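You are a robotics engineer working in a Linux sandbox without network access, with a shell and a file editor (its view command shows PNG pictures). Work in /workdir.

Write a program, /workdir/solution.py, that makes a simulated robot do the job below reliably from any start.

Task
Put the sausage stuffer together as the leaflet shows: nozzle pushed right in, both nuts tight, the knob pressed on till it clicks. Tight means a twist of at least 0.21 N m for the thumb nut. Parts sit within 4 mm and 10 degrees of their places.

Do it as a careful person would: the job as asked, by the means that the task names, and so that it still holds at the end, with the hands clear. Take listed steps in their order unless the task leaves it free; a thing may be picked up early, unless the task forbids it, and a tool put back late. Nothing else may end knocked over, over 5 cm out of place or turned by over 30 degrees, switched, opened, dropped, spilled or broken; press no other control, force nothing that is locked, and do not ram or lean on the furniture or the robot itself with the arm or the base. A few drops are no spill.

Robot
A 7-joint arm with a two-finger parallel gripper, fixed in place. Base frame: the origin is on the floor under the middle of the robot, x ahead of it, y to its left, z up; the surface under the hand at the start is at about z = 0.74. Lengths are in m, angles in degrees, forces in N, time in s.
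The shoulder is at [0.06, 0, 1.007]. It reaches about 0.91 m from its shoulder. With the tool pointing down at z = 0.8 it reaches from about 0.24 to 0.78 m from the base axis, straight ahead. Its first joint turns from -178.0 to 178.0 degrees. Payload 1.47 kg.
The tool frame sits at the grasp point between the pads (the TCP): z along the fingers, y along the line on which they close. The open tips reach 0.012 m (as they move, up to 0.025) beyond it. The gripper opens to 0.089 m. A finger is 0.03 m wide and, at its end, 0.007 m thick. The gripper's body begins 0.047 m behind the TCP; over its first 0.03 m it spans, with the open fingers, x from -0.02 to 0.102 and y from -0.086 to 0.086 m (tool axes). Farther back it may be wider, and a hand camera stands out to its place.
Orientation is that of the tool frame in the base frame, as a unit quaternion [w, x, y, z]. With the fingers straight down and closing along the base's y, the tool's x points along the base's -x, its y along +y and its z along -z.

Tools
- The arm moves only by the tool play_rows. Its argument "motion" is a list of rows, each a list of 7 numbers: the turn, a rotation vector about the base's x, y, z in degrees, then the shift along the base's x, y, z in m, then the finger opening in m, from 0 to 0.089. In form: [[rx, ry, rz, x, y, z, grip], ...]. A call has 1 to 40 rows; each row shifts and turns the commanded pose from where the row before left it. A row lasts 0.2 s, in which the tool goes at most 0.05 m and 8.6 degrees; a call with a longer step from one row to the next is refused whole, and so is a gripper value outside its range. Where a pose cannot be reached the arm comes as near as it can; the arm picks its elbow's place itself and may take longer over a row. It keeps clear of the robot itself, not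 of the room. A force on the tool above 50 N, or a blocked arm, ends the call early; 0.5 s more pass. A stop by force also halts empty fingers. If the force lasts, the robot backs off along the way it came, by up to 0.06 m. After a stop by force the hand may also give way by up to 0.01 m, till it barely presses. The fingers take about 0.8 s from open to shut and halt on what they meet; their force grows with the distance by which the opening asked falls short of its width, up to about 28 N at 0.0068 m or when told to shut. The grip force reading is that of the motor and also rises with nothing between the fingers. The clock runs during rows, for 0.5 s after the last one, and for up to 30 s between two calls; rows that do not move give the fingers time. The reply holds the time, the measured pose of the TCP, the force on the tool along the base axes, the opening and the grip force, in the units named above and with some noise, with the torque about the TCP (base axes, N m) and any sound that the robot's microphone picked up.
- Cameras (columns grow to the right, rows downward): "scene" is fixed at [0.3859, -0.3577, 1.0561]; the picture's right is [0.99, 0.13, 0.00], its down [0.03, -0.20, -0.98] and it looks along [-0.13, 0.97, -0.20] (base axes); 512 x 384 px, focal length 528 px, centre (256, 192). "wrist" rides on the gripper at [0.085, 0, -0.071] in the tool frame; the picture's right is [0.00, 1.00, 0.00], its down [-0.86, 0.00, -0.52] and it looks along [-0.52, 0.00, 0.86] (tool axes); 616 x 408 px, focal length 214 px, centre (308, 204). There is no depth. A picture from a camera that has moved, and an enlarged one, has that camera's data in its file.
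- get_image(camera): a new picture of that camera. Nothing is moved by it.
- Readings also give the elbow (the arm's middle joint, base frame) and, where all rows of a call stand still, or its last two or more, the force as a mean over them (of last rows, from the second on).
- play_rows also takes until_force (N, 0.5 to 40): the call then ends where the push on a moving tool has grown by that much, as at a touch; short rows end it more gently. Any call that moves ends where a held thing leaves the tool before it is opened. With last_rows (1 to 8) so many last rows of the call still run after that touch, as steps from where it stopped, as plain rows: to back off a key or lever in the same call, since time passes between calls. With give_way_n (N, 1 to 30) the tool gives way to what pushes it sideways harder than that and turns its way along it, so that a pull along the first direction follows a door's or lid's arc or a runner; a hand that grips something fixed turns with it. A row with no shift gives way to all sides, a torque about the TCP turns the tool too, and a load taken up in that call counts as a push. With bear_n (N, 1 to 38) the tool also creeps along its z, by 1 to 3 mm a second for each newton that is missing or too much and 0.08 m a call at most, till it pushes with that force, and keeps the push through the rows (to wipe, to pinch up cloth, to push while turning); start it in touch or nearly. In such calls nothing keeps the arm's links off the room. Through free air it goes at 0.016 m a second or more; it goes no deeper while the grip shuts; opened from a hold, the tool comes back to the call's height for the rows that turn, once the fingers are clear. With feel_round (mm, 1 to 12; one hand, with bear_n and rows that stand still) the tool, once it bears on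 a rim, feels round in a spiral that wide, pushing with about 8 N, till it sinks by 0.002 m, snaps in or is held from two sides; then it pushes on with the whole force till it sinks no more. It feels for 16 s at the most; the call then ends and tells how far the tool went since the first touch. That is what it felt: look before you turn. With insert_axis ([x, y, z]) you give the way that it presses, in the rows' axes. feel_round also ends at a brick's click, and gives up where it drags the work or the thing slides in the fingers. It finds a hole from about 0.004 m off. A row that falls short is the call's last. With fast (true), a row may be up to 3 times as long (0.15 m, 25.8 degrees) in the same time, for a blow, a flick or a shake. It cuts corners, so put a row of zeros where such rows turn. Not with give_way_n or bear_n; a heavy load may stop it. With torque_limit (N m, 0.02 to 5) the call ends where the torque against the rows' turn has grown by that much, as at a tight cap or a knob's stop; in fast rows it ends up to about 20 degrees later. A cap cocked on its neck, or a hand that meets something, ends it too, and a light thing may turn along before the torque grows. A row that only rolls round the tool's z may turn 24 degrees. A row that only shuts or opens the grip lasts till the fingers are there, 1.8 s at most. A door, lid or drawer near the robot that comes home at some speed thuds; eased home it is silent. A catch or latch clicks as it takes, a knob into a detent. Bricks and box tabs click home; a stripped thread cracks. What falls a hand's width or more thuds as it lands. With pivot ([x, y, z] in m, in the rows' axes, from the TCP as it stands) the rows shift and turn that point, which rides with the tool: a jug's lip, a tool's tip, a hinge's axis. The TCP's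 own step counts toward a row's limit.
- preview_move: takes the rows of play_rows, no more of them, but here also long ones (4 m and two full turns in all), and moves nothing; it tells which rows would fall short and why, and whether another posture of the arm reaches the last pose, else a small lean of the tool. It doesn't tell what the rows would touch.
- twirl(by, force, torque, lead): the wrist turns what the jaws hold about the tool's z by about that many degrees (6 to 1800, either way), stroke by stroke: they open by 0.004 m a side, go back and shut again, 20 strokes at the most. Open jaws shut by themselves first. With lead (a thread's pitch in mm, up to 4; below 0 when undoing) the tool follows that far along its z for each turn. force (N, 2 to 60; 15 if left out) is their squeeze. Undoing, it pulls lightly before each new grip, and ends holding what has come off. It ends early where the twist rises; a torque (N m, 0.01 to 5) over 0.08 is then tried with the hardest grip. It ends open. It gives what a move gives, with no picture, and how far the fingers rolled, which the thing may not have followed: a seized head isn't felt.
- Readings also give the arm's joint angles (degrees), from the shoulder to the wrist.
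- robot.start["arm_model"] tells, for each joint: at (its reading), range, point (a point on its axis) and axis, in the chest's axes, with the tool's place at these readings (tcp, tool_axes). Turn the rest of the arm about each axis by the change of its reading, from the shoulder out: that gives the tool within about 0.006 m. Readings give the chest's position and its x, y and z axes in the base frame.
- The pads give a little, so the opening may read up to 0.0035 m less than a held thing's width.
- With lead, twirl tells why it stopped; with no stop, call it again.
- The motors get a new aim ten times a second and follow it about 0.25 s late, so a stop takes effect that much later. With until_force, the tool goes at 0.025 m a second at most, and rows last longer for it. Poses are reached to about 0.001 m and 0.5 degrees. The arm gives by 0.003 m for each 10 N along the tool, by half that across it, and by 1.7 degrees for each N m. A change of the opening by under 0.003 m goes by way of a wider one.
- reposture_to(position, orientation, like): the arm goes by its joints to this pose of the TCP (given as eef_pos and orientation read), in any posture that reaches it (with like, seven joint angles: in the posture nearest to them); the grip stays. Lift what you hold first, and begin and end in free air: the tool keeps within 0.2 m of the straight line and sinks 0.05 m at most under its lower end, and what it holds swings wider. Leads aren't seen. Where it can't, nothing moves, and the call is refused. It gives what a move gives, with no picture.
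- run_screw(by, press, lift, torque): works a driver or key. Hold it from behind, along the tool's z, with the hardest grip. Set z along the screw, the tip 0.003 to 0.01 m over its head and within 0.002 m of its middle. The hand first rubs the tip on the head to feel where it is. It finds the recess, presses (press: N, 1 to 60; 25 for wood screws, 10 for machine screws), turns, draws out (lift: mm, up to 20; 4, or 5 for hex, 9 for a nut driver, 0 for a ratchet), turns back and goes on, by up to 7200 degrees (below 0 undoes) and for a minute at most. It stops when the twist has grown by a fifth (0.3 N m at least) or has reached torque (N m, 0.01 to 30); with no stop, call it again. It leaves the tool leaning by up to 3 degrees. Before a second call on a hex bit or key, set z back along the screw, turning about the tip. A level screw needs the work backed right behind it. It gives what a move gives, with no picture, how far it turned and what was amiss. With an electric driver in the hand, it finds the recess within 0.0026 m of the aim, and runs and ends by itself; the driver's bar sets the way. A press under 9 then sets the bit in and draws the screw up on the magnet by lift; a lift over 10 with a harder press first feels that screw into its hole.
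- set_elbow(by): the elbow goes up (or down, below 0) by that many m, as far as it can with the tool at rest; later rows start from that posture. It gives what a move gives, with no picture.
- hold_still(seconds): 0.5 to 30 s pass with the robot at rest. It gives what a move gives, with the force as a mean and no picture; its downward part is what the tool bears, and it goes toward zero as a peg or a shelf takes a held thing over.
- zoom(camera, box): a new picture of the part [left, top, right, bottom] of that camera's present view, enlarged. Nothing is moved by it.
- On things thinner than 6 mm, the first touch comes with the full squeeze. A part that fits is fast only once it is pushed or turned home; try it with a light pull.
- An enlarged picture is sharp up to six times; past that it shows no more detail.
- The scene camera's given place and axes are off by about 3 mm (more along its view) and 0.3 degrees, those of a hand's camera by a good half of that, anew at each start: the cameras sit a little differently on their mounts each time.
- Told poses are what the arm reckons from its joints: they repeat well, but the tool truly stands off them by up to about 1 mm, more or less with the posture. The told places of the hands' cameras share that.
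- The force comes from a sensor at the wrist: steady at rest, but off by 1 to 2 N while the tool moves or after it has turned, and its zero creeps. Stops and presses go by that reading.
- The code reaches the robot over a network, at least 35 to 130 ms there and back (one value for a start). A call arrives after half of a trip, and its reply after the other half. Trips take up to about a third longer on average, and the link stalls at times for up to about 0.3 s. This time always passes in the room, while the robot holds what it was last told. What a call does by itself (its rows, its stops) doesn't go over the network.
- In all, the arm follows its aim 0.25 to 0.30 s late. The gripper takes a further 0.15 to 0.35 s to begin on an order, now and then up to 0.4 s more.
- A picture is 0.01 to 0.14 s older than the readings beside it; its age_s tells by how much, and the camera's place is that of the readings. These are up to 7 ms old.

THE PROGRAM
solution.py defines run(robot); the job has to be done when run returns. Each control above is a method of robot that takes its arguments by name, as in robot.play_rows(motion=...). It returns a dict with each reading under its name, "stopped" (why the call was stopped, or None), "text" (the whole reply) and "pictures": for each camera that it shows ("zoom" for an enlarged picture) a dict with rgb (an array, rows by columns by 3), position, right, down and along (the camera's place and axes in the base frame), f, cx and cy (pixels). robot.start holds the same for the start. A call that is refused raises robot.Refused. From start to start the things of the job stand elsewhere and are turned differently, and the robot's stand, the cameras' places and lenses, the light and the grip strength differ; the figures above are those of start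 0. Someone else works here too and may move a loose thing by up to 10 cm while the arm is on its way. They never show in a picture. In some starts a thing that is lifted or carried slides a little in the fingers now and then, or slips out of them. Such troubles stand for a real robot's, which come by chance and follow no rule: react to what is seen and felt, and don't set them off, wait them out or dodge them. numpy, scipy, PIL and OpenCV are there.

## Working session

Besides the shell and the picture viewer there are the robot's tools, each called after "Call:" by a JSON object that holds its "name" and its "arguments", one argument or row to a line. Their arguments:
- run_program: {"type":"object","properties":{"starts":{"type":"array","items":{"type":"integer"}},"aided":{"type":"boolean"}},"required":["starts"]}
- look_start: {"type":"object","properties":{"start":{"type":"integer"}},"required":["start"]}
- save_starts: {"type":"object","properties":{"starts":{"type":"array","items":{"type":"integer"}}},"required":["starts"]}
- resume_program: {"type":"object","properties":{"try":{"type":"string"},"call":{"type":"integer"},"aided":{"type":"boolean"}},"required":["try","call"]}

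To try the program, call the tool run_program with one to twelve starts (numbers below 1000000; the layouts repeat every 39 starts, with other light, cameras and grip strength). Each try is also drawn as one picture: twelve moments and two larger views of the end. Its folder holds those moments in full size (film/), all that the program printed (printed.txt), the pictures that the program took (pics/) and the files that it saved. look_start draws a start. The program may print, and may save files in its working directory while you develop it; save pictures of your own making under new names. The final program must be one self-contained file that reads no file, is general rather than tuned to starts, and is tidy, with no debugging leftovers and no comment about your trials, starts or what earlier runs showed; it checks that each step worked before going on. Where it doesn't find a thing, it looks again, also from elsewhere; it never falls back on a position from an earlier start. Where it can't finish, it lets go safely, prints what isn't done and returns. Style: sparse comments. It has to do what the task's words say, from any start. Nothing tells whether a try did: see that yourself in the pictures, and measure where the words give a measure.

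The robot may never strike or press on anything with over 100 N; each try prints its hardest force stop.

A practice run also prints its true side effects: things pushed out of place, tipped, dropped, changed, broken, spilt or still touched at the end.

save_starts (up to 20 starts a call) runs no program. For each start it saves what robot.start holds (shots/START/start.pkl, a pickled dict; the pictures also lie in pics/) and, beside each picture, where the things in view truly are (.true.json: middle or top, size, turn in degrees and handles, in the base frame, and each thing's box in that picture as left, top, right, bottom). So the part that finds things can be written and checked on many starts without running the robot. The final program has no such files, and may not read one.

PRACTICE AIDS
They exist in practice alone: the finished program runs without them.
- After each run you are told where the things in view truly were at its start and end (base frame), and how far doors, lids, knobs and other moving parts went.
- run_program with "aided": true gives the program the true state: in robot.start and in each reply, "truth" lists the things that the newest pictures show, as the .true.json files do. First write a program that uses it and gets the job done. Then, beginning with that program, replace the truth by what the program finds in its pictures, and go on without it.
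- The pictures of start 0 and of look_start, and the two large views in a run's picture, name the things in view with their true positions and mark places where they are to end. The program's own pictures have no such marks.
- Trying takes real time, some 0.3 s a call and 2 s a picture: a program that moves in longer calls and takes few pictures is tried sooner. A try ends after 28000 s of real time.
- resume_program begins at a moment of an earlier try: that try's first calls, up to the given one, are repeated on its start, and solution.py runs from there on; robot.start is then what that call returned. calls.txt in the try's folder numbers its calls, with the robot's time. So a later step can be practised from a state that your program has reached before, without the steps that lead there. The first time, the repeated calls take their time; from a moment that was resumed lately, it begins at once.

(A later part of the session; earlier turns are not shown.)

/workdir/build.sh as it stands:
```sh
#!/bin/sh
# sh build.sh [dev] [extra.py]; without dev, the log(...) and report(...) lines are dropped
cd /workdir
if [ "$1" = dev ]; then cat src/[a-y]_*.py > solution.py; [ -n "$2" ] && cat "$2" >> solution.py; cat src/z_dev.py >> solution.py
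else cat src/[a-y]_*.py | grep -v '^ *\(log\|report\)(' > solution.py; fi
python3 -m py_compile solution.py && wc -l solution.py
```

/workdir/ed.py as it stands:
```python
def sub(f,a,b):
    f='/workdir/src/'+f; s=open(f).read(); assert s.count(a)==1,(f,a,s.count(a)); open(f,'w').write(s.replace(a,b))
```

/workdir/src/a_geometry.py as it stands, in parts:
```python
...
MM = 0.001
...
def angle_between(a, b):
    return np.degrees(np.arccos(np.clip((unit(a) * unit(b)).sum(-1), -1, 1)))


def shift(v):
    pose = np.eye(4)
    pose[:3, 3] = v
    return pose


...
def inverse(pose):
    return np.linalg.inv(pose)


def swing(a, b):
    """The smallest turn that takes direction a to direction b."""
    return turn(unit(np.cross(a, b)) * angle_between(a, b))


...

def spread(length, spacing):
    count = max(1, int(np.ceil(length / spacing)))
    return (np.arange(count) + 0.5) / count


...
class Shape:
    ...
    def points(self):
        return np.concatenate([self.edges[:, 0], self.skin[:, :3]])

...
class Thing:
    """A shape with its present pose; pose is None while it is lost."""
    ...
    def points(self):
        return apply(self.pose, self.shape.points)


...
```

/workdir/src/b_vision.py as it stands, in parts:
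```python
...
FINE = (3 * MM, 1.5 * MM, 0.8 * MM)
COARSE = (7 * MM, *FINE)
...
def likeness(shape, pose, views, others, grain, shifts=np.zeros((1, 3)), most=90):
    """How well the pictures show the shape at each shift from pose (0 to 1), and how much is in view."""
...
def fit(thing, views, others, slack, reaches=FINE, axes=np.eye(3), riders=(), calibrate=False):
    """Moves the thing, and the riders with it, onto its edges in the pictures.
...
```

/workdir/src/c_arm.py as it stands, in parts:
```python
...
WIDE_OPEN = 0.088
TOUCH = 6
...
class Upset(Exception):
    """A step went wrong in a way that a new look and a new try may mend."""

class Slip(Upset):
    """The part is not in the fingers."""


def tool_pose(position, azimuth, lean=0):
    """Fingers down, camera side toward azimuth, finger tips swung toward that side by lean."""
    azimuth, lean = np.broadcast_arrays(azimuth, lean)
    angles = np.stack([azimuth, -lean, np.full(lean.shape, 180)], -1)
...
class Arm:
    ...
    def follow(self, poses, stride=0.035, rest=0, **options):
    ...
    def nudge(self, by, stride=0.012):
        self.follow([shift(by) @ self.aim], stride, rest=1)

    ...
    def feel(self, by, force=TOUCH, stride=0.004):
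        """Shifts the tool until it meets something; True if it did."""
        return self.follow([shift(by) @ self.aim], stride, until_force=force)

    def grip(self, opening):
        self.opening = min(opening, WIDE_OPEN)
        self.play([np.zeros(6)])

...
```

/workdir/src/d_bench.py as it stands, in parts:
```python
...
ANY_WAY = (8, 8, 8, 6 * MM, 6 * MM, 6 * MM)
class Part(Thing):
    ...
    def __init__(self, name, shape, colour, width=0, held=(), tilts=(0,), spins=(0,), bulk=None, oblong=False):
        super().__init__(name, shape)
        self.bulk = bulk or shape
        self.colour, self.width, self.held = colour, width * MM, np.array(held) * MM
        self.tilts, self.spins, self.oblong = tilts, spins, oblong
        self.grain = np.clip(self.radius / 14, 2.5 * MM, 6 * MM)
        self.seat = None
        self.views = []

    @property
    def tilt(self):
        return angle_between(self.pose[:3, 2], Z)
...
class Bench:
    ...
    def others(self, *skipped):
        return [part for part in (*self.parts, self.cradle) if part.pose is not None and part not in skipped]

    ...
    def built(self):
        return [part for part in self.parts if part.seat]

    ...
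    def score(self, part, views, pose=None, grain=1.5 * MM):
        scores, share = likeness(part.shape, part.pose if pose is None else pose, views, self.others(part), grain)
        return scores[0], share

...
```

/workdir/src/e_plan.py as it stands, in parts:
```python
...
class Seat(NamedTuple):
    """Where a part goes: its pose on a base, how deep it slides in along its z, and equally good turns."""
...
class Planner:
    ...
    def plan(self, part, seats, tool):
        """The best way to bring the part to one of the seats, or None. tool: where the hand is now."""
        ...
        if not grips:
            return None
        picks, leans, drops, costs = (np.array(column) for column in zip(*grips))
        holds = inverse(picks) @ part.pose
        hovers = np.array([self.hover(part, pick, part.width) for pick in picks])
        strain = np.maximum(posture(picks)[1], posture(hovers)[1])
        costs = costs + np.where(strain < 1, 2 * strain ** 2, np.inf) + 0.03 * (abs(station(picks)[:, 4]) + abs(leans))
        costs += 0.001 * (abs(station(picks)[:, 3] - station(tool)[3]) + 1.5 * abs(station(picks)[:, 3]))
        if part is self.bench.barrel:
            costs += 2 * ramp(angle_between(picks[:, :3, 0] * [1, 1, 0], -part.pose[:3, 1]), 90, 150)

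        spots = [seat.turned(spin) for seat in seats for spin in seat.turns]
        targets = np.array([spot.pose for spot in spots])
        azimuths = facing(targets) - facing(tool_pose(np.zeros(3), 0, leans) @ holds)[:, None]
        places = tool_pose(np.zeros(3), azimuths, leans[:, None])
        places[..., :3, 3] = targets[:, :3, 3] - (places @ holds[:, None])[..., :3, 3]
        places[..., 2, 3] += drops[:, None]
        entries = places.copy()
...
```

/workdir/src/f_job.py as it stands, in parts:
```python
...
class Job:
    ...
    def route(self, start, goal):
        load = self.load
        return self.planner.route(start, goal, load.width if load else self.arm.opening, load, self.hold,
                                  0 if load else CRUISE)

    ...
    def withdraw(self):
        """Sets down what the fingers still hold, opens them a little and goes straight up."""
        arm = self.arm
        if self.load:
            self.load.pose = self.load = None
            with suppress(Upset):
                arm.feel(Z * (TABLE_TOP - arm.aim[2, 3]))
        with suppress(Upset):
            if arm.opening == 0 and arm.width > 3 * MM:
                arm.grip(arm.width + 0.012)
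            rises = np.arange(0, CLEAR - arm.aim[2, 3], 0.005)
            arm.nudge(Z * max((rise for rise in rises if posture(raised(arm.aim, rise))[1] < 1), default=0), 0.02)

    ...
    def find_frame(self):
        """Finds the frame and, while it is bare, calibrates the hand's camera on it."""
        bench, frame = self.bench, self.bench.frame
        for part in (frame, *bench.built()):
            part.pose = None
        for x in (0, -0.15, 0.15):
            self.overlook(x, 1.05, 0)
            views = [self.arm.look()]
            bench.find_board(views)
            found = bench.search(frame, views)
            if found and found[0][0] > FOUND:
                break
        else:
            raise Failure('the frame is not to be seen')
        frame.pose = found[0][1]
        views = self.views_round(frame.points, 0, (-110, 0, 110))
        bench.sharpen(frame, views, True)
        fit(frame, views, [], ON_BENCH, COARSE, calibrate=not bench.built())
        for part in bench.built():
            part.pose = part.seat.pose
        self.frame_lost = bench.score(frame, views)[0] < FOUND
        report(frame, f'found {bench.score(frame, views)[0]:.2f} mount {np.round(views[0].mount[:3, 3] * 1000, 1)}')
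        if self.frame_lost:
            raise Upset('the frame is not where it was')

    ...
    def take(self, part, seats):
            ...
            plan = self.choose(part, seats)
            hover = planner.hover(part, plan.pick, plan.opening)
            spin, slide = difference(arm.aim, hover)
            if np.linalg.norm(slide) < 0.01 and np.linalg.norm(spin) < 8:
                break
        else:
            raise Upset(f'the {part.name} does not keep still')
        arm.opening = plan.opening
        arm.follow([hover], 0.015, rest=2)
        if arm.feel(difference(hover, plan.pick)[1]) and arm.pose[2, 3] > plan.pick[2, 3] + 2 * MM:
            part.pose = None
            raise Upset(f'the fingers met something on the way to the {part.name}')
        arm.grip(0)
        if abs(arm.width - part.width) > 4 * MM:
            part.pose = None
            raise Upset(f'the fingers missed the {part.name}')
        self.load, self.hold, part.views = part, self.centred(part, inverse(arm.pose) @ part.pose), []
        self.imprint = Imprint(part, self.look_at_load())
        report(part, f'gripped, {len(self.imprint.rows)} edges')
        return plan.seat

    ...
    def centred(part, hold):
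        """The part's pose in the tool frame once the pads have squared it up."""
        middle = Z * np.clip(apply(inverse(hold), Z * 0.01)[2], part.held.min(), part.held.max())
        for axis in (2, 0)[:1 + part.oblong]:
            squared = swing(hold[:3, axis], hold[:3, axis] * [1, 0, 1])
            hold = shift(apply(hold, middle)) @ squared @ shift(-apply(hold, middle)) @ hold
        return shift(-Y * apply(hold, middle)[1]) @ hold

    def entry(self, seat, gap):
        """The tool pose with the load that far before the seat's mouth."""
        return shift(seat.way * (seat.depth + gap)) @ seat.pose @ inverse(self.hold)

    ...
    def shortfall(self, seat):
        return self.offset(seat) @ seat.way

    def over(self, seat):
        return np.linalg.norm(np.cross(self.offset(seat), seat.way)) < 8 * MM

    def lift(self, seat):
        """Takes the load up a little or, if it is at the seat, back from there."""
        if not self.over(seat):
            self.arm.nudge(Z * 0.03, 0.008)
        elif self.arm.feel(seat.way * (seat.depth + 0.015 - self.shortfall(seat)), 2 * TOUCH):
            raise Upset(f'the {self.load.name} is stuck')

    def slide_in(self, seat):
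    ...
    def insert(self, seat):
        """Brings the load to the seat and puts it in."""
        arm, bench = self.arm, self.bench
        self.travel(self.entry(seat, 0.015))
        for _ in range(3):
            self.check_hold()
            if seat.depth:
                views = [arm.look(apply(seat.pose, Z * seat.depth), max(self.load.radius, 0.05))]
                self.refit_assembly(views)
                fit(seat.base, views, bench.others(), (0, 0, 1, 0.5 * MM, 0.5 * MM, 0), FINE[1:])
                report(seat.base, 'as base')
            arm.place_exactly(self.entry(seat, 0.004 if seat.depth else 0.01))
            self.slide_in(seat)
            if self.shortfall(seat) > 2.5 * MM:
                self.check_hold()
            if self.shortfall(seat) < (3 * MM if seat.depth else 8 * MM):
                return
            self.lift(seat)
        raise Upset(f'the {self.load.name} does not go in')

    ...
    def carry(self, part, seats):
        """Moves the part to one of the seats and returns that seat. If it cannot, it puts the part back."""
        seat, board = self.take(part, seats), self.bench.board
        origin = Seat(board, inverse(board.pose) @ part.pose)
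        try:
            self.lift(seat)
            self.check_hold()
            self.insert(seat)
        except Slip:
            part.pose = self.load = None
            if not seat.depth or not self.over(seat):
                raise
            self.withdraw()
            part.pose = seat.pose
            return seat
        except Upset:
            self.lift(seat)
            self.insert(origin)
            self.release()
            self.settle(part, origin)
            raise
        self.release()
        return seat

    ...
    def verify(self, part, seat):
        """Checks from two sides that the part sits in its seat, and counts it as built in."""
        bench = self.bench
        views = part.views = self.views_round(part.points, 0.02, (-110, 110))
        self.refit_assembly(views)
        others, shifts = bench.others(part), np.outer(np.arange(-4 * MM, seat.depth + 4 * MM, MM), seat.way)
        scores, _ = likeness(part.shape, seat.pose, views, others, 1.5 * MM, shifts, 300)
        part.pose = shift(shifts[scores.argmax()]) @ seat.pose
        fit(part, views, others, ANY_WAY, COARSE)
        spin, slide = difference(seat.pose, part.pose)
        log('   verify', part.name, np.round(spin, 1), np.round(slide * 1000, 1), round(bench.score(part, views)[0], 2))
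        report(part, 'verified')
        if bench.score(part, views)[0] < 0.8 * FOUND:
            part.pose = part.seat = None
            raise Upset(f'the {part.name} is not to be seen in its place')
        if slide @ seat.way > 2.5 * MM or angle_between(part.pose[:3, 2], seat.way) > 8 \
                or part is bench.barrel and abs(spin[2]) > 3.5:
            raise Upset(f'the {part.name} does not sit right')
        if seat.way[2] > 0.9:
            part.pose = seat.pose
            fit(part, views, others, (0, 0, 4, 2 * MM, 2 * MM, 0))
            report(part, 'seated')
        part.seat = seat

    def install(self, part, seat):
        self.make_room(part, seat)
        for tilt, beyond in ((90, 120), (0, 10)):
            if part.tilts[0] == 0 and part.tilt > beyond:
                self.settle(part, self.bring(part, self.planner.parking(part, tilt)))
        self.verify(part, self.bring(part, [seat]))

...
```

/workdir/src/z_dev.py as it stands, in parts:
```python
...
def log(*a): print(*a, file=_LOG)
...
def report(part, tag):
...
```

View /workdir/tmp/ver.png

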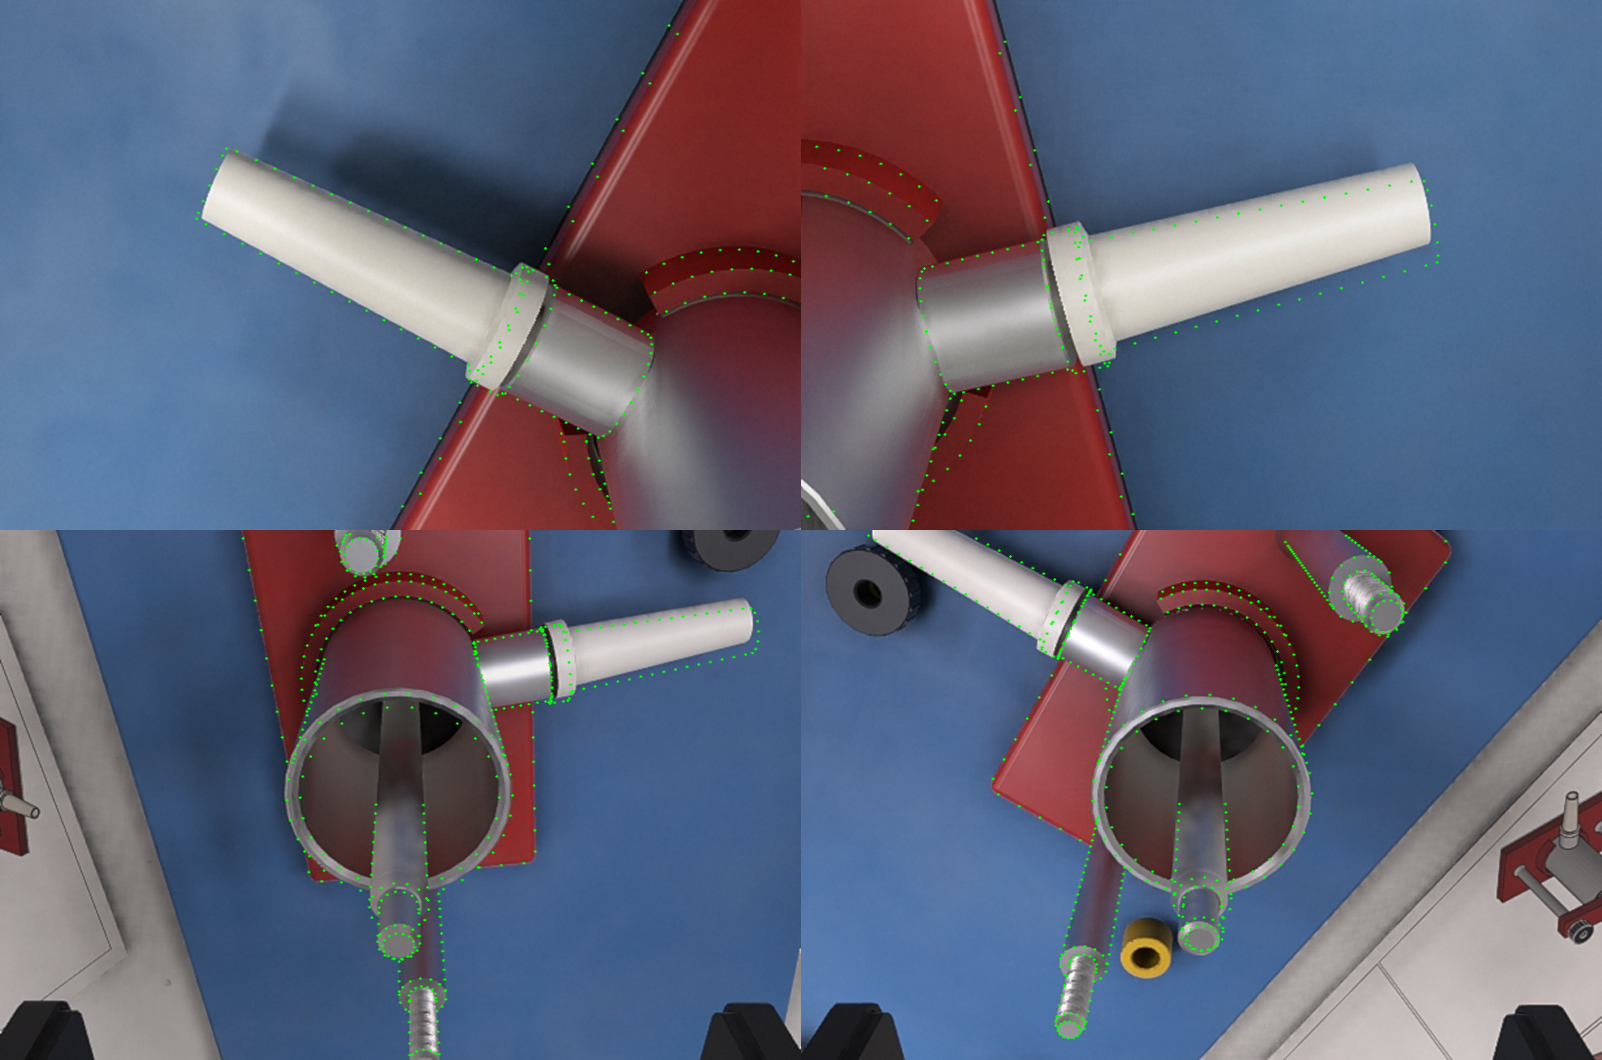

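```bash
cd /workdir && f(){ grep -v "pic wrist" | cut -c1-175; }; sed -n '1,/STEP nozzle/p' runs/019_start3/log.txt | f | sed -n '12,62p'; echo ....; sed -n '/STEP stop ring/,/STEP knob/p' runs/019_start11/log.txt | f | head -50
```

```text
  #16 go<travel<views_round t=41/45 p=[0.5538, 0.4198, 0.9759] F=[1.8, 2.5, 5.2] g=0.0888 q=[37, 38, 5, 62, -4, 80, 82] 
  #18 go<travel<views_round t=46/50 p=[0.5538, 0.4193, 0.9755] F=[1.1, 1.2, 2.6] g=0.0888 q=[22, 41, 31, 62, -20, 81, -71] 
   free fit -0.0 0.2
   @ crossbar studied 0.89 c=[584.  446.  760.5] tilt=0.0 yaw=26.2 ERR=[-0.  -1.   0.5] true tilt=0 yaw=-154.0
   @ barrel candidate 0.62 c=[258.6 670.4 809. ] tilt=0.0 yaw=75.6 ERR=[ 0.6 -0.6 -0. ] true tilt=0 yaw=76.0
  #20 go<travel<views_round t=73/130 p=[0.2474, 0.6319, 0.9758] F=[0.7, 0.7, 1.2] g=0.0888 q=[55, 46, 37, 55, -26, 86, -70] 
  #22 go<travel<views_round t=79/135 p=[0.2472, 0.6317, 0.9761] F=[2.1, 2.4, 5.6] g=0.0888 q=[68, 42, 11, 56, -7, 82, 83] 
   free fit -0.01 0.1
   @ barrel studied 0.71 c=[258.2 670.9 809. ] tilt=0.0 yaw=75.6 ERR=[ 0.2 -0.1 -0. ] true tilt=0 yaw=76.0
   @ piston candidate 0.75 c=[595.5 259.8 837.5] tilt=0.0 yaw=-0.0 ERR=[ 0.5 -0.2  0.5] true tilt=0 yaw=-133.0
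   @ nozzle candidate 0.72 c=[160.  737.7 770.8] tilt=89.9 yaw=-45.2 ERR=[-0.  -1.3 -0.2] true tilt=90 yaw=-45.0
   @ knob candidate 0.55 c=[488.  229.4 771. ] tilt=0.0 yaw=-0.0 ERR=[-0.  -1.6  0. ] true tilt=0 yaw=-66.0
  #24 go<travel<views_round t=91/156 p=[0.4879, 0.2291, 0.9755] F=[1.7, 2.3, 4.9] g=0.0888 q=[35, 3, -7, 112, 0, 65, 80] 
  #26 go<travel<views_round t=96/161 p=[0.488, 0.2287, 0.9753] F=[1.3, 1.4, 3.3] g=0.0888 q=[29, 3, -1, 113, 0, 65, -80] 
   free fit -0.01 0.2
   @ knob studied 0.91 c=[487.7 230.  771. ] tilt=0.0 yaw=-0.0 ERR=[-0.3 -1.   0. ] true tilt=0 yaw=-66.0
   @ stop ring candidate 0.67 c=[398.2 366.2 762.9] tilt=0.0 yaw=-0.0 ERR=[ 0.2 -0.8 -0.1] true tilt=0 yaw=-92.0
   @ first nut candidate 0.87 c=[507.9 358.2 763. ] tilt=0.0 yaw=0.0 ERR=[-0.1 -0.8  0. ] true tilt=0 yaw=122.0
   @ second nut candidate 0.43 c=[401.4 284.7 753.1] tilt=89.3 yaw=137.6 ERR=[-2.6 -2.3 -0.9] true tilt=57 yaw=119.0
  #28 go<travel<views_round t=102/169 p=[0.4014, 0.2841, 0.9752] F=[1.1, 1.2, 2.8] g=0.0888 q=[35, -5, 5, 121, 1, 64, -80] 
  #30 go<travel<views_round t=107/174 p=[0.4016, 0.2839, 0.9753] F=[1.9, 2.3, 5.2] g=0.0888 q=[27, -5, 12, 121, 1, 64, 79] 
   @ second nut studied 0.71 c=[404.  287.4 753.7] tilt=56.6 yaw=-34.9 ERR=[-0.   0.4 -0.3] true tilt=57 yaw=119.0
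  #32 go<travel<take t=116/185 p=[0.2474, 0.6725, 0.9027] F=[1.5, 2.2, 3.2] g=0.0779 q=[54, 46, 31, 70, -22, 60, -5] 
   @ barrel refit 0.01 moved 1.9 c=[256.5 670.  809. ] tilt=0.0 yaw=77.1 ERR=[-56.5 -74.   -0. ] true tilt=0 yaw=75.0
  #34 go<travel<views_round t=119/189 p=[0.2453, 0.6322, 0.9755] F=[0.6, 0.8, 1.2] g=0.0779 q=[54, 47, 40, 56, -28, 86, -68] 
  #35 grip<views_round<study t=120/190 p=[0.2454, 0.6322, 0.9755] F=[0.7, 0.8, 1.2] g=0.0881 q=[54, 47, 40, 56, -28, 86, -68] 
  #37 go<travel<views_round t=126/194 p=[0.2451, 0.6319, 0.9759] F=[2.1, 2.5, 5.5] g=0.0881 q=[65, 42, 16, 56, -11, 83, 85] 
   @ barrel studied 0.00 none
  #39 nudge<withdraw<attempt t=128/197 p=[0.2451, 0.6318, 1.0309] F=[2.0, 2.4, 5.5] g=0.0881 q=[68, 47, 15, 39, -11, 95, 84] 
  #40 go<travel<overlook t=133/201 p=[0.5103, 0.3499, 1.0509] F=[1.8, 3.1, 3.9] g=0.0881 q=[24, 6, 13, 101, 1, 58, -8] 
  #42 go<travel<overlook t=137/205 p=[0.3335, 0.5273, 1.0508] F=[1.9, 3.1, 4.1] g=0.0881 q=[43, 12, 24, 94, -12, 62, 25] 
  #44 go<travel<overlook t=141/209 p=[0.1515, 0.6647, 1.0506] F=[1.7, 3.1, 4.2] g=0.0881 q=[70, 34, 26, 63, -26, 76, 49] 
   @ barrel candidate 0.55 c=[314.1 743.2 809. ] tilt=0.0 yaw=74.4 ERR=[ 1.1 -0.8 -0. ] true tilt=0 yaw=75.0
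  #46 go<travel<views_round t=165/245 p=[0.2687, 0.6105, 0.9755] F=[2.0, 2.5, 5.3] g=0.0881 q=[61, 38, 17, 64, -11, 80, 85] 
  #48 go<travel<views_round t=171/250 p=[0.2688, 0.6103, 0.9754] F=[0.5, 0.7, 1.2] g=0.0881 q=[46, 44, 44, 63, -28, 83, -67] 
   free fit -0.03 0.2
   @ barrel studied 0.51 c=[313.8 744.7 809. ] tilt=0.0 yaw=81.7 ERR=[0.8 0.7 0. ] true tilt=0 yaw=75.0
  #50 go<travel<take t=180/262 p=[0.302, 0.7454, 0.9058] F=[1.7, 3.4, 1.9] g=0.0779 q=[56, 51, 25, 67, -26, 36, 9] 
   @ barrel refit 0.80 moved 0.8 c=[313.3 744.1 809. ] tilt=0.0 yaw=74.5 ERR=[0.3 0.1 0. ] true tilt=0 yaw=75.0
  #53 take<carry<bring t=182/265 p=[0.3019, 0.7463, 0.9062] F=[1.8, 3.2, 1.8] g=0.0779 q=[56, 51, 25, 67, -26, 36, 9] 
  #54 feel<take<carry t=186/268 p=[0.3021, 0.7461, 0.8446] F=[-0.2, 0.2, 0.2] g=0.0779 q=[57, 56, 23, 69, -28, 30, 11] 
  #55 grip<take<carry t=188/271 p=[0.3026, 0.7459, 0.8451] F=[0.0, 0.2, 0.2] g=0.0564 q=[57, 56, 22, 69, -28, 30, 11] 
   @ barrel gripped, 77 edges c=[314.  743.9 809.1] tilt=0.3 yaw=74.5 ERR=[-0.  -0.1  0.1] true tilt=0 yaw=75.0
  #57 nudge<lift<carry t=190/275 p=[0.3021, 0.7459, 0.8749] F=[-0.1, 0.0, -2.2] g=0.0564 q=[55, 54, 26, 68, -30, 33, 12] 
   hold barrel 1.0 [ 0. -0.  0.] [ 0.  0. -0.]
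   @ barrel held c=[313.5 743.9 838.9] tilt=0.3 yaw=74.5 ERR=[ 0.5 -0.1 -0.1] true tilt=0 yaw=75.0
  #59 go<travel<insert t=194/281 p=[0.1913, 0.5981, 0.8599] F=[-0.3, 0.3, -0.9] g=0.0564 q=[73, 23, 7, 114, -49, 26, 75] 
   hold barrel 0.95 [0. 0. 0.] [ 0.  0. -0.]
   @ barrel held c=[200.2 590.8 823.9] tilt=0.3 yaw=44.9 ERR=[ 0.2  0.8 -0.1] true tilt=0 yaw=45.0
  #61 place_exactly<insert<carry t=195/283 p=[0.1907, 0.5982, 0.8552] F=[-0.1, 0.4, -1.2] g=0.0564 q=[74, 23, 7, 114, -49, 25, 76] 
  #62 feel<slide_in<insert t=198/286 p=[0.1914, 0.5989, 0.8453] F=[-0.5, -0.4, 0.3] g=0.0564 q=[74, 25, 6, 113, -51, 24, 77] stopped in row 9: the force on the tool changed by
....
STEP stop ring on the rod
  #204 go<travel<take t=685/995 p=[0.2534, 0.028, 0.8171] F=[2.3, 0.0, -0.2] g=0.0437 q=[12, -34, -5, 173, -2, 51, 9] 
   @ stop ring refit 0.83 moved 0.8 c=[253.1  28.  762.9] tilt=0.0 yaw=-0.0 ERR=[ 0.1 -0.  -0.1] true tilt=0 yaw=90.0
  #207 take<carry<bring t=686/997 p=[0.2543, 0.0274, 0.8171] F=[2.3, -0.1, -0.2] g=0.0437 q=[11, -34, -6, 173, -2, 51, 9] 
  #208 feel<take<carry t=688/999 p=[0.2541, 0.028, 0.7835] F=[0.0, 0.1, 0.2] g=0.0437 q=[12, -26, -6, 175, -2, 41, 8] 
  #209 grip<take<carry t=690/1001 p=[0.2541, 0.028, 0.7835] F=[0.2, 0.1, 0.1] g=0.0239 q=[12, -26, -6, 175, -2, 41, 8] 
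   @ stop ring gripped, 47 edges c=[253.1  28.  762.9] tilt=0.0 yaw=-0.0 ERR=[ 0.1 -0.  -0.1] true tilt=0 yaw=90.0
  #211 nudge<lift<carry t=692/1004 p=[0.2539, 0.0277, 0.8137] F=[0.0, 0.0, -0.1] g=0.0239 q=[11, -34, -5, 173, -2, 50, 9] 
   hold stop ring 0.97 [-0. -0. -0.] [-0.  0. -0.]
   @ stop ring held c=[252.9  27.7 793.1] tilt=0.0 yaw=-0.0 ERR=[-0.1  0.7  0.1] true tilt=0 yaw=90.0
  #213 go<travel<insert t=695/1007 p=[0.3418, 0.0533, 0.953] F=[-0.3, -0.1, 0.2] g=0.0 q=[14, -27, -4, 144, 0, 73, 10] stopped in row 12: the held thing left the tool; the com
  #214 nudge<withdraw<attempt t=697/1008 p=[0.3415, 0.0536, 1.057] F=[0.1, 0.0, 0.0] g=0.0 q=[13, -29, -3, 128, 0, 91, 11] 
  #215 go<travel<overlook t=700/1011 p=[0.3584, -0.1621, 1.0492] F=[-0.5, 0.0, 0.7] g=0.0 q=[3, -44, -27, 140, -15, 67, -15] 
  #217 go<travel<overlook t=704/1015 p=[0.358, 0.088, 1.049] F=[-0.3, -0.2, 0.6] g=0.0 q=[13, -46, 5, 145, -1, 67, 17] 
  #219 go<travel<overlook t=708/1020 p=[0.358, 0.3382, 1.0493] F=[-0.3, -0.1, 0.8] g=0.0 q=[16, -16, 34, 120, -3, 64, 51] 
   @ stop ring candidate 0.57 c=[273.   32.1 762.9] tilt=0.0 yaw=-0.0 ERR=[-1.   0.1 -0.1] true tilt=0 yaw=146.0
  #221 go<travel<views_round t=713/1025 p=[0.2722, 0.0327, 0.983] F=[-0.7, 0.1, 0.4] g=0.0 q=[-2, -56, 8, 156, 7, 80, 72] 
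  #222 grip<views_round<study t=714/1026 p=[0.2723, 0.0327, 0.983] F=[-0.7, 0.1, 0.3] g=0.088 q=[-2, -56, 8, 156, 7, 80, 72] 
  #224 go<travel<views_round t=720/1031 p=[0.2724, 0.0321, 0.9832] F=[-1.1, 0.2, 0.3] g=0.088 q=[44, -62, -25, 155, -22, 86, -54] 
   free fit -0.0 0.2
   @ stop ring studied 0.98 c=[272.9  32.4 762.9] tilt=0.0 yaw=0.0 ERR=[-1.1  0.4 -0.1] true tilt=0 yaw=146.0
  #226 go<travel<take t=724/1036 p=[0.2734, 0.0321, 0.8173] F=[0.1, 0.1, 0.2] g=0.0441 q=[25, -29, -18, 168, -12, 50, 4] 
   @ stop ring refit 0.00 moved 2.0 c=[274.9  32.4 762.9] tilt=0.0 yaw=0.0 ERR=[-56.1   4.4  -0.1] true tilt=0 yaw=146.0
  #228 go<travel<views_round t=728/1040 p=[0.2742, 0.0329, 0.9835] F=[-1.1, 0.2, 0.3] g=0.0441 q=[44, -61, -24, 155, -22, 85, -55] 
  #229 grip<views_round<study t=730/1041 p=[0.2743, 0.0329, 0.9835] F=[-1.0, 0.1, 0.4] g=0.0884 q=[44, -61, -24, 155, -22, 85, -55] 
  #231 go<travel<views_round t=735/1045 p=[0.2738, 0.0323, 0.9831] F=[-0.8, 0.2, 0.4] g=0.0884 q=[-2, -55, 7, 156, 6, 80, 73] 
   @ stop ring studied 0.00 none
  #233 nudge<withdraw<attempt t=737/1048 p=[0.2746, 0.0321, 1.0584] F=[-0.6, 0.1, 0.2] g=0.0884 q=[-3, -53, 6, 142, 5, 91, 73] 
  #234 go<travel<overlook t=740/1050 p=[0.3587, -0.1581, 1.0492] F=[-0.4, 0.1, 0.6] g=0.0884 q=[10, -47, -31, 140, -20, 68, -10] 
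  #236 go<travel<overlook t=744/1053 p=[0.3583, 0.092, 1.0499] F=[-0.5, 0.1, 0.8] g=0.0884 q=[21, -45, 0, 145, -6, 67, 23] 
  #238 go<travel<overlook t=748/1056 p=[0.358, 0.3418, 1.0497] F=[-0.6, 0.0, 0.9] g=0.0884 q=[27, -14, 25, 119, -6, 64, 54] 
   @ stop ring candidate 0.63 c=[329.7  28.2 762.9] tilt=0.0 yaw=0.0 ERR=[-1.3  0.2 -0.1] true tilt=0 yaw=146.0
  #240 go<travel<views_round t=753/1061 p=[0.3292, 0.0286, 0.9829] F=[-0.8, 0.2, 0.3] g=0.0884 q=[4, -41, 2, 149, 1, 72, 79] 
  #242 go<travel<views_round t=759/1067 p=[0.3289, 0.0284, 0.9831] F=[-0.9, 0.2, 0.3] g=0.0884 q=[44, -48, -29, 148, -22, 77, -57] 
   free fit -0.0 0.3
   @ stop ring studied 0.95 c=[330.2  28.5 762.9] tilt=0.0 yaw=0.0 ERR=[-0.8  0.5 -0.1] true tilt=0 yaw=146.0
  #244 go<travel<take t=762/1070 p=[0.3294, 0.0284, 0.8145] F=[-0.7, 0.3, 0.3] g=0.0437 q=[41, -28, -41, 166, -29, 39, -48] 
   @ stop ring refit 0.87 moved 0.6 c=[330.8  28.2 762.9] tilt=0.0 yaw=0.0 ERR=[-0.2  0.2 -0.1] true tilt=0 yaw=146.0
  #247 take<carry<bring t=763/1073 p=[0.33, 0.0278, 0.8145] F=[-0.8, 0.2, 0.4] g=0.0437 q=[41, -28, -41, 166, -29, 39, -48] 
  #248 feel<take<carry t=766/1075 p=[0.3307, 0.0285, 0.7803] F=[0.0, -0.2, 0.1] g=0.0437 q=[44, -18, -45, 168, -28, 28, -49] 
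  #249 grip<take<carry t=767/1077 p=[0.3303, 0.0283, 0.7812] F=[0.1, -0.2, 0.1] g=0.0229 q=[44, -18, -45, 168, -28, 28, -49] 
   @ stop ring gripped, 44 edges c=[330.3  28.3 762.9] tilt=0.1 yaw=0.0 ERR=[-0.7  0.3 -1.1] true tilt=0 yaw=146.0
  #251 nudge<lift<carry t=769/1080 p=[0.3298, 0.0282, 0.8108] F=[0.0, -0.3, 0.0] g=0.0229 q=[41, -27, -41, 167, -29, 38, -48] 
   hold stop ring 0.93 [ 0. -0.  0.] [0. 0. 0.]
   @ stop ring held c=[329.8  28.2 792.5] tilt=0.1 yaw=0.0 ERR=[-0.2  0.2 -1.5] true tilt=0 yaw=146.0
  #253 go<travel<insert t=772/1087 p=[0.4293, 0.0904, 0.9799] F=[0.5, -0.3, 0.1] g=0.0229 q=[37, -19, -21, 132, -7, 66, 5] 
   hold stop ring 0.91 [ 0.  -0.9  0. ] [-0.7 -0.  -0.7]
   @ stop ring held c=[428.8  90.3 962.3] tilt=1.1 yaw=-60.4 ERR=[-0.2  0.3 -1.7] true tilt=0 yaw=86.0
   @ frame assembly 0.52 0.22 c=[429.2  90.8 830.5] tilt=0.0 yaw=-90.3 ERR=[-0.8  0.8  0.5] true tilt=0 yaw=-90.0
   @ piston as base c=[429.9  90.9 855.5] tilt=0.0 yaw=29.8 ERR=[-0.1  0.9 -0.5] true tilt=0 yaw=-140.0
```

```bash
cd /workdir && cp -r src tmp/src_019 && python3 - <<'EOF'
from ed import sub
sub('c_arm.py','''class Slip(Upset):
    """The part is not in the fingers."""
''','''class Slip(Upset):
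    """The part is not in the fingers."""


class Jam(Upset):
    """The part does not come back out of its seat."""
''')
sub('a_geometry.py','''def spread(length''','''def turn_between(a, b):
    """The angle between the orientations of poses."""
    return np.degrees(np.arccos(np.clip(((a * b)[..., :3, :3].sum((-1, -2)) - 1) / 2, -1, 1)))


def spread(length''')
sub('d_bench.py','''        self.views = []

    @property
    def tilt''','''        self.views, self.missed_grips = [], []

    @property
    def tilt''')
sub('e_plan.py','''        if part is self.bench.barrel:
            costs += 2''','''        costs -= 0.7 * (turn_between(hovers, tool) < 6) * (np.linalg.norm((hovers - tool)[:, :3, 3], axis=1) < 0.01)
        costs += sum(3 * (turn_between(picks, missed) < 35) for missed in part.missed_grips)
        if part is self.bench.barrel:
            costs += 2''')
sub('f_job.py','''        bench, frame = self.bench, self.bench.frame
        fit(frame, views, bench.others(), (0, 0, 2, 3 * MM, 3 * MM, 0), riders=bench.built())
''','''        bench, frame = self.bench, self.bench.frame
        if bench.score(frame, views)[1] < 0.1:
            return
        fit(frame, views, bench.others(), (0, 0, 2, 3 * MM, 3 * MM, 0),
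            riders=[part for part in bench.built() if part is not bench.nozzle])
''')
sub('f_job.py','''        arm.follow([hover], 0.015, rest=2)
        if arm.feel''','''        arm.follow([hover], 0.015, rest=2)
        part.missed_grips.append(plan.pick)
        if arm.feel''')
sub('f_job.py','''        self.load, self.hold, part.views = part, self.centred(part, inverse(arm.pose) @ part.pose), []
''','''        self.load, self.hold = part, self.centred(part, inverse(arm.pose) @ part.pose)
        part.views, part.missed_grips = [], []
''')
sub('f_job.py','''        """Takes the load up a little or, if it is at the seat, back from there."""
        if not self.over(seat):
            self.arm.nudge(Z * 0.03, 0.008)
        elif self.arm.feel(seat.way * (seat.depth + 0.015 - self.shortfall(seat)), 2 * TOUCH):
            raise Upset(f'the {self.load.name} is stuck')
''','''        """Takes the load up a little or, if it is at the seat, squares it up and draws it back."""
        arm, load = self.arm, self.load
        if not self.over(seat):
            return arm.nudge(Z * 0.03, 0.008)
        pose = arm.pose @ self.hold
        squared = swing(pose[:3, 2], seat.pose[:3, 2])[:3, :3] @ pose[:3, :3]
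        cocked = np.radians(angle_between(pose[:3, 2], seat.pose[:3, 2]))
        if seat.depth and 0.03 < cocked < 0.4:
            pose[:3, :3], pose[:3, 3] = squared, pose[:3, 3] + seat.way * cocked * np.hypot(*load.shape.points.T[:2]).max()
            arm.follow([pose @ inverse(self.hold)], 0.001, until_force=2 * TOUCH)
        if arm.feel(seat.way * max(seat.depth + 0.015 - self.shortfall(seat), 0.005), 2 * TOUCH):
            raise Jam(f'the {load.name} is stuck')
''')
sub('f_job.py','''                fit(seat.base, views, bench.others(), (0, 0, 1, 0.5 * MM, 0.5 * MM, 0), FINE[1:])
                report(seat.base, 'as base')
''','''                if seat.base is not bench.frame:
                    fit(seat.base, views, bench.others(), (0, 0, 0, 0.5 * MM, 0.5 * MM, 0), FINE[1:])
                report(seat.base, 'as base')
''')
sub('f_job.py','''            part.pose = seat.pose
            return seat
        except Upset:
''','''            part.pose = seat.pose
            return seat
        except Jam as jam:
            print(f'letting go: {jam}')
        except Upset:
''')
sub('f_job.py','''        scores, _ = likeness(part.shape, seat.pose, views, others, 1.5 * MM, shifts, 300)
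        part.pose = shift(shifts[scores.argmax()]) @ seat.pose
        fit(part, views, others, ANY_WAY, COARSE)
''','''        scores, _ = likeness(part.shape, seat.pose, views, others, 1.5 * MM, shifts, 300)
        guesses = [Thing(part.name, part.shape, pose) for pose in (part.pose, shift(shifts[scores.argmax()]) @ seat.pose)]
        for guess in guesses:
            fit(guess, views, others, ANY_WAY, COARSE)
        part.pose = max((guess.pose for guess in guesses), key=lambda pose: bench.score(part, views, pose)[0])
''')
sub('f_job.py','abs(spin[2]) > 3.5','abs(spin[2]) > 2.5')
EOF
sh build.sh dev; sed -n '/STEP second nut/,/STEP stop/p' runs/019_start3/log.txt | grep -v "pic wrist\|views_round" | cut -c1-185 | head -48
```

```text
1683 solution.py
STEP second nut tight
  #192 go<travel<take t=598/858 p=[0.3951, 0.2762, 0.8134] F=[0.6, 0.8, 2.3] g=0.0502 q=[49, 8, -10, 136, 2, 36, 168] 
   @ second nut refit 0.70 moved 0.7 c=[404.  287.3 753.1] tilt=56.7 yaw=-34.7 ERR=[ 1.   0.3 -0.9] true tilt=56 yaw=118.0
  #195 take<carry<bring t=600/861 p=[0.3952, 0.2764, 0.8136] F=[0.6, 0.8, 2.3] g=0.0502 q=[49, 8, -10, 136, 2, 36, 168] 
  #196 feel<take<carry t=603/863 p=[0.3946, 0.2766, 0.7675] F=[0.0, 0.1, 0.3] g=0.0502 q=[49, 15, -9, 136, 5, 29, 166] 
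  #197 grip<take<carry t=605/865 p=[0.3945, 0.2765, 0.7675] F=[-0.1, 0.0, 0.1] g=0.03 q=[49, 15, -9, 137, 5, 29, 166] 
   @ second nut gripped, 54 edges c=[403.6 287.5 753.1] tilt=56.7 yaw=-34.7 ERR=[ 0.6  0.5 -0.9] true tilt=56 yaw=119.0
  #199 nudge<lift<carry t=606/868 p=[0.3952, 0.2765, 0.7975] F=[0.0, 0.2, -0.3] g=0.03 q=[49, 10, -10, 136, 3, 34, 167] 
   hold second nut 0.95 [0. 0. 0.] [0. 0. 0.]
   @ second nut held c=[404.3 287.5 783.1] tilt=56.7 yaw=-34.7 ERR=[ 0.3  0.5 -0.9] true tilt=56 yaw=119.0
  #201 go<travel<insert t=613/877 p=[0.484, 0.3453, 0.7979] F=[-1.4, 2.7, 0.2] g=0.0 q=[67, 38, -11, 106, -58, 64, 138] 
  #202 nudge<withdraw<attempt t=614/879 p=[0.4842, 0.3455, 0.799] F=[-1.1, 3.0, 0.6] g=0.0 q=[67, 38, -11, 106, -58, 64, 138] stopped in row 2: the held thing left the tool; the command
  #203 go<travel<overlook t=614/880 p=[0.4842, 0.3463, 0.801] F=[-0.7, 3.4, 1.3] g=0.0 q=[67, 38, -11, 106, -58, 64, 138] stopped in row 1: the held thing left the tool; the commanded p
  #204 nudge<withdraw<attempt t=618/883 p=[0.4834, 0.3452, 1.0532] F=[-1.2, 2.7, 0.1] g=0.0 q=[68, 15, -9, 98, -54, 83, 113] 
  #205 go<travel<overlook t=624/888 p=[0.5077, 0.35, 1.0466] F=[0.7, 2.0, 1.5] g=0.0 q=[54, 6, -18, 102, 4, 58, -10] 
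  #207 go<travel<overlook t=628/892 p=[0.3314, 0.5272, 1.0464] F=[0.9, 2.0, 1.7] g=0.0 q=[75, 11, -11, 95, -3, 60, 20] 
  #209 go<travel<overlook t=631/896 p=[0.1502, 0.6646, 1.0468] F=[1.0, 2.1, 1.7] g=0.0 q=[88, 32, -4, 65, -8, 72, 42] 
   @ second nut candidate 0.85 c=[484.6 345.9 763. ] tilt=0.0 yaw=0.0 ERR=[ 0.6 -0.1  0. ] true tilt=0 yaw=179.0
   free fit 0.0 0.4
   @ second nut studied 0.93 c=[484.4 345.5 763. ] tilt=0.0 yaw=0.0 ERR=[ 0.4 -0.5  0. ] true tilt=0 yaw=179.0
  #216 go<travel<take t=650/915 p=[0.4823, 0.344, 0.8131] F=[1.0, 1.9, 2.1] g=0.0505 q=[52, 21, -14, 120, 11, 30, -14] 
   @ second nut refit 0.80 moved 1.1 c=[485.  346.5 763. ] tilt=0.0 yaw=0.0 ERR=[1.  0.5 0. ] true tilt=0 yaw=179.0
  #219 take<carry<bring t=652/918 p=[0.4829, 0.3448, 0.8136] F=[0.9, 1.9, 2.1] g=0.0505 q=[52, 22, -14, 120, 11, 30, -14] 
  #220 feel<take<carry t=654/920 p=[0.4825, 0.345, 0.7798] F=[-0.2, 0.1, 0.2] g=0.0505 q=[51, 26, -12, 120, 13, 25, -16] 
  #221 grip<take<carry t=656/922 p=[0.483, 0.3445, 0.7811] F=[0.6, -0.1, 1.9] g=0.0297 q=[51, 26, -12, 120, 13, 25, -16] 
   @ second nut gripped, 49 edges c=[485.1 346.4 763. ] tilt=0.4 yaw=0.0 ERR=[1.1 0.4 0. ] true tilt=0 yaw=180.0
  #223 nudge<lift<carry t=657/926 p=[0.4827, 0.3447, 0.8106] F=[0.0, -0.1, -0.2] g=0.0297 q=[52, 22, -13, 120, 11, 29, -14] 
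   hold second nut 0.99 [ 0. -0.  0.] [-0. -0.  0.]
   @ second nut held c=[484.7 346.6 792.5] tilt=0.4 yaw=0.0 ERR=[0.7 0.6 0.5] true tilt=0 yaw=180.0
  #225 go<travel<insert t=663/933 p=[0.3334, 0.621, 0.946] F=[-0.1, -0.1, -0.5] g=0.0297 q=[71, 36, -6, 73, 2, 61, 5] 
   hold second nut 0.88 [-0.  0. -0.] [-0. -0.  0.]
   @ second nut held c=[334.8 623.3 927.9] tilt=0.4 yaw=14.9 ERR=[ 0.8  1.3 -0.1] true tilt=0 yaw=-165.0
   @ frame assembly 0.60 0.39 c=[381.9 579.6 830.5] tilt=0.0 yaw=-45.2 ERR=[-0.1 -0.4  0.5] true tilt=0 yaw=-45.0
   @ frame as base c=[381.8 579.5 830.5] tilt=0.0 yaw=-45.3 ERR=[-0.2 -0.5  0.5] true tilt=0 yaw=-45.0
  #228 place_exactly<insert<carry t=665/936 p=[0.3338, 0.6209, 0.9347] F=[-0.1, -0.2, -0.4] g=0.0297 q=[71, 36, -6, 75, 2, 60, 5] 
  #229 place_exactly<insert<carry t=666/937 p=[0.3345, 0.6225, 0.9372] F=[0.0, -0.1, -0.4] g=0.0297 q=[71, 36, -6, 74, 2, 60, 5] 
  #230 feel<slide_in<insert t=668/942 p=[0.3361, 0.6234, 0.9264] F=[2.0, 2.2, 0.4] g=0.0297 q=[70, 37, -6, 75, 2, 58, 5] stopped in row 8: the force on the tool changed by as much as wa
   short second nut -0.7
  #231 grip<release<carry t=669/944 p=[0.3341, 0.6227, 0.9264] F=[0.0, 0.0, -0.1] g=0.0505 q=[70, 36, -6, 75, 2, 58, 5] 
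  #232 nudge<release<carry t=671/945 p=[0.3344, 0.622, 0.9575] F=[-0.1, 0.0, -0.1] g=0.0505 q=[70, 35, -5, 72, 2, 63, 5] 
   @ frame assembly 0.75 0.14 c=[382.3 579.  830.5] tilt=0.0 yaw=-45.2 ERR=[ 0.3 -1.   0.5] true tilt=0 yaw=-45.0
   verify second nut [-0.1  0.1 -0.3] [-0.2  0.1 -1.3] 0.9
   @ second nut verified c=[337.  624.5 907.7] tilt=0.1 yaw=14.5 ERR=[ 1.  -0.5 -0.3] true tilt=0 yaw=-165.0
   @ second nut seated c=[336.4 624.1 909. ] tilt=0.0 yaw=14.8 ERR=[ 0.4 -0.9  1. ] true tilt=0 yaw=-165.0
  #238 go<travel<screw_on t=685/958 p=[0.3358, 0.6238, 0.9591] F=[-1.7, -2.7, -4.4] g=0.0436 q=[59, 50, 16, 45, -12, 85, -116] 
  #239 feel<screw_on<attempt t=687/960 p=[0.3359, 0.6234, 0.9243] F=[0.0, 0.1, 0.1] g=0.0436 q=[58, 49, 16, 53, -12, 79, -115] 
  #240 screw_on<attempt t=753/1038 p=[0.3367, 0.6248, 0.9208] F=[1.2, 1.6, 3.9] g=0.0439 q=[73, 51, -14, 50, 11, 81, 166]  fingers rolled: 1190.0 strokes: 7
  #241 unwind<screw_on<attempt t=761/1045 p=[0.3374, 0.6246, 0.9246] F=[-0.1, 0.2, 0.0] g=0.0439 q=[52, 52, 32, 51, -25, 82, -110] 
```

```bash
cd /workdir && python3 - <<'EOF'
from ed import sub
sub('f_job.py','''        with suppress(Upset):
            if arm.opening == 0 and arm.width > 3 * MM:
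                arm.grip(arm.width + 0.012)
            rises''','''        if arm.opening == 0:
            with suppress(Upset):
                arm.grip(arm.width + 0.012)
        with suppress(Upset):
            rises''')
EOF
cat > e7.py <<'EOF'


# ======== drop test: lets each listed part go once on its way, skips the twirls
import os as _os, random as _rnd
_START = int(re.findall(r'start(\d+)', _os.getcwd())[-1]) if re.findall(r'start(\d+)', _os.getcwd()) else 0
_RNG = _rnd.Random(_START)
_DROPS = {'barrel', 'nozzle', 'piston', 'crossbar', 'first nut', 'stop ring', 'knob'}
_insert = Job.insert
def _insert2(self, seat):
    load, arm = self.load, self.arm
    if seat.depth and load.name in _DROPS:
        _DROPS.discard(load.name)
        poses = self.route(arm.aim, self.entry(seat, 0.015))
        if poses:
            k = max(1, int(len(poses) * _RNG.uniform(0.15, 0.8)))
            arm.follow(poses[:k], 0.03)
            print('DROP', load.name, np.round(arm.pose[:3, 3], 3))
            log('DROP', load.name)
            arm.opening = min(load.width + 0.02, WIDE_OPEN)
            arm.follow(poses[k:k + 2], 0.03, rest=3)
            raise Slip('test drop')
    return _insert(self, seat)
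Job.insert = _insert2
def _screw(self, nut, x):
    if not nut.seat:
        self.install(nut, Seat(self.bench.frame, shift([x, 0, 146 * MM]), 7 * MM))
Job.screw_on = _screw
EOF
sh build.sh dev e7.py
```

```text
1711 solution.py
```

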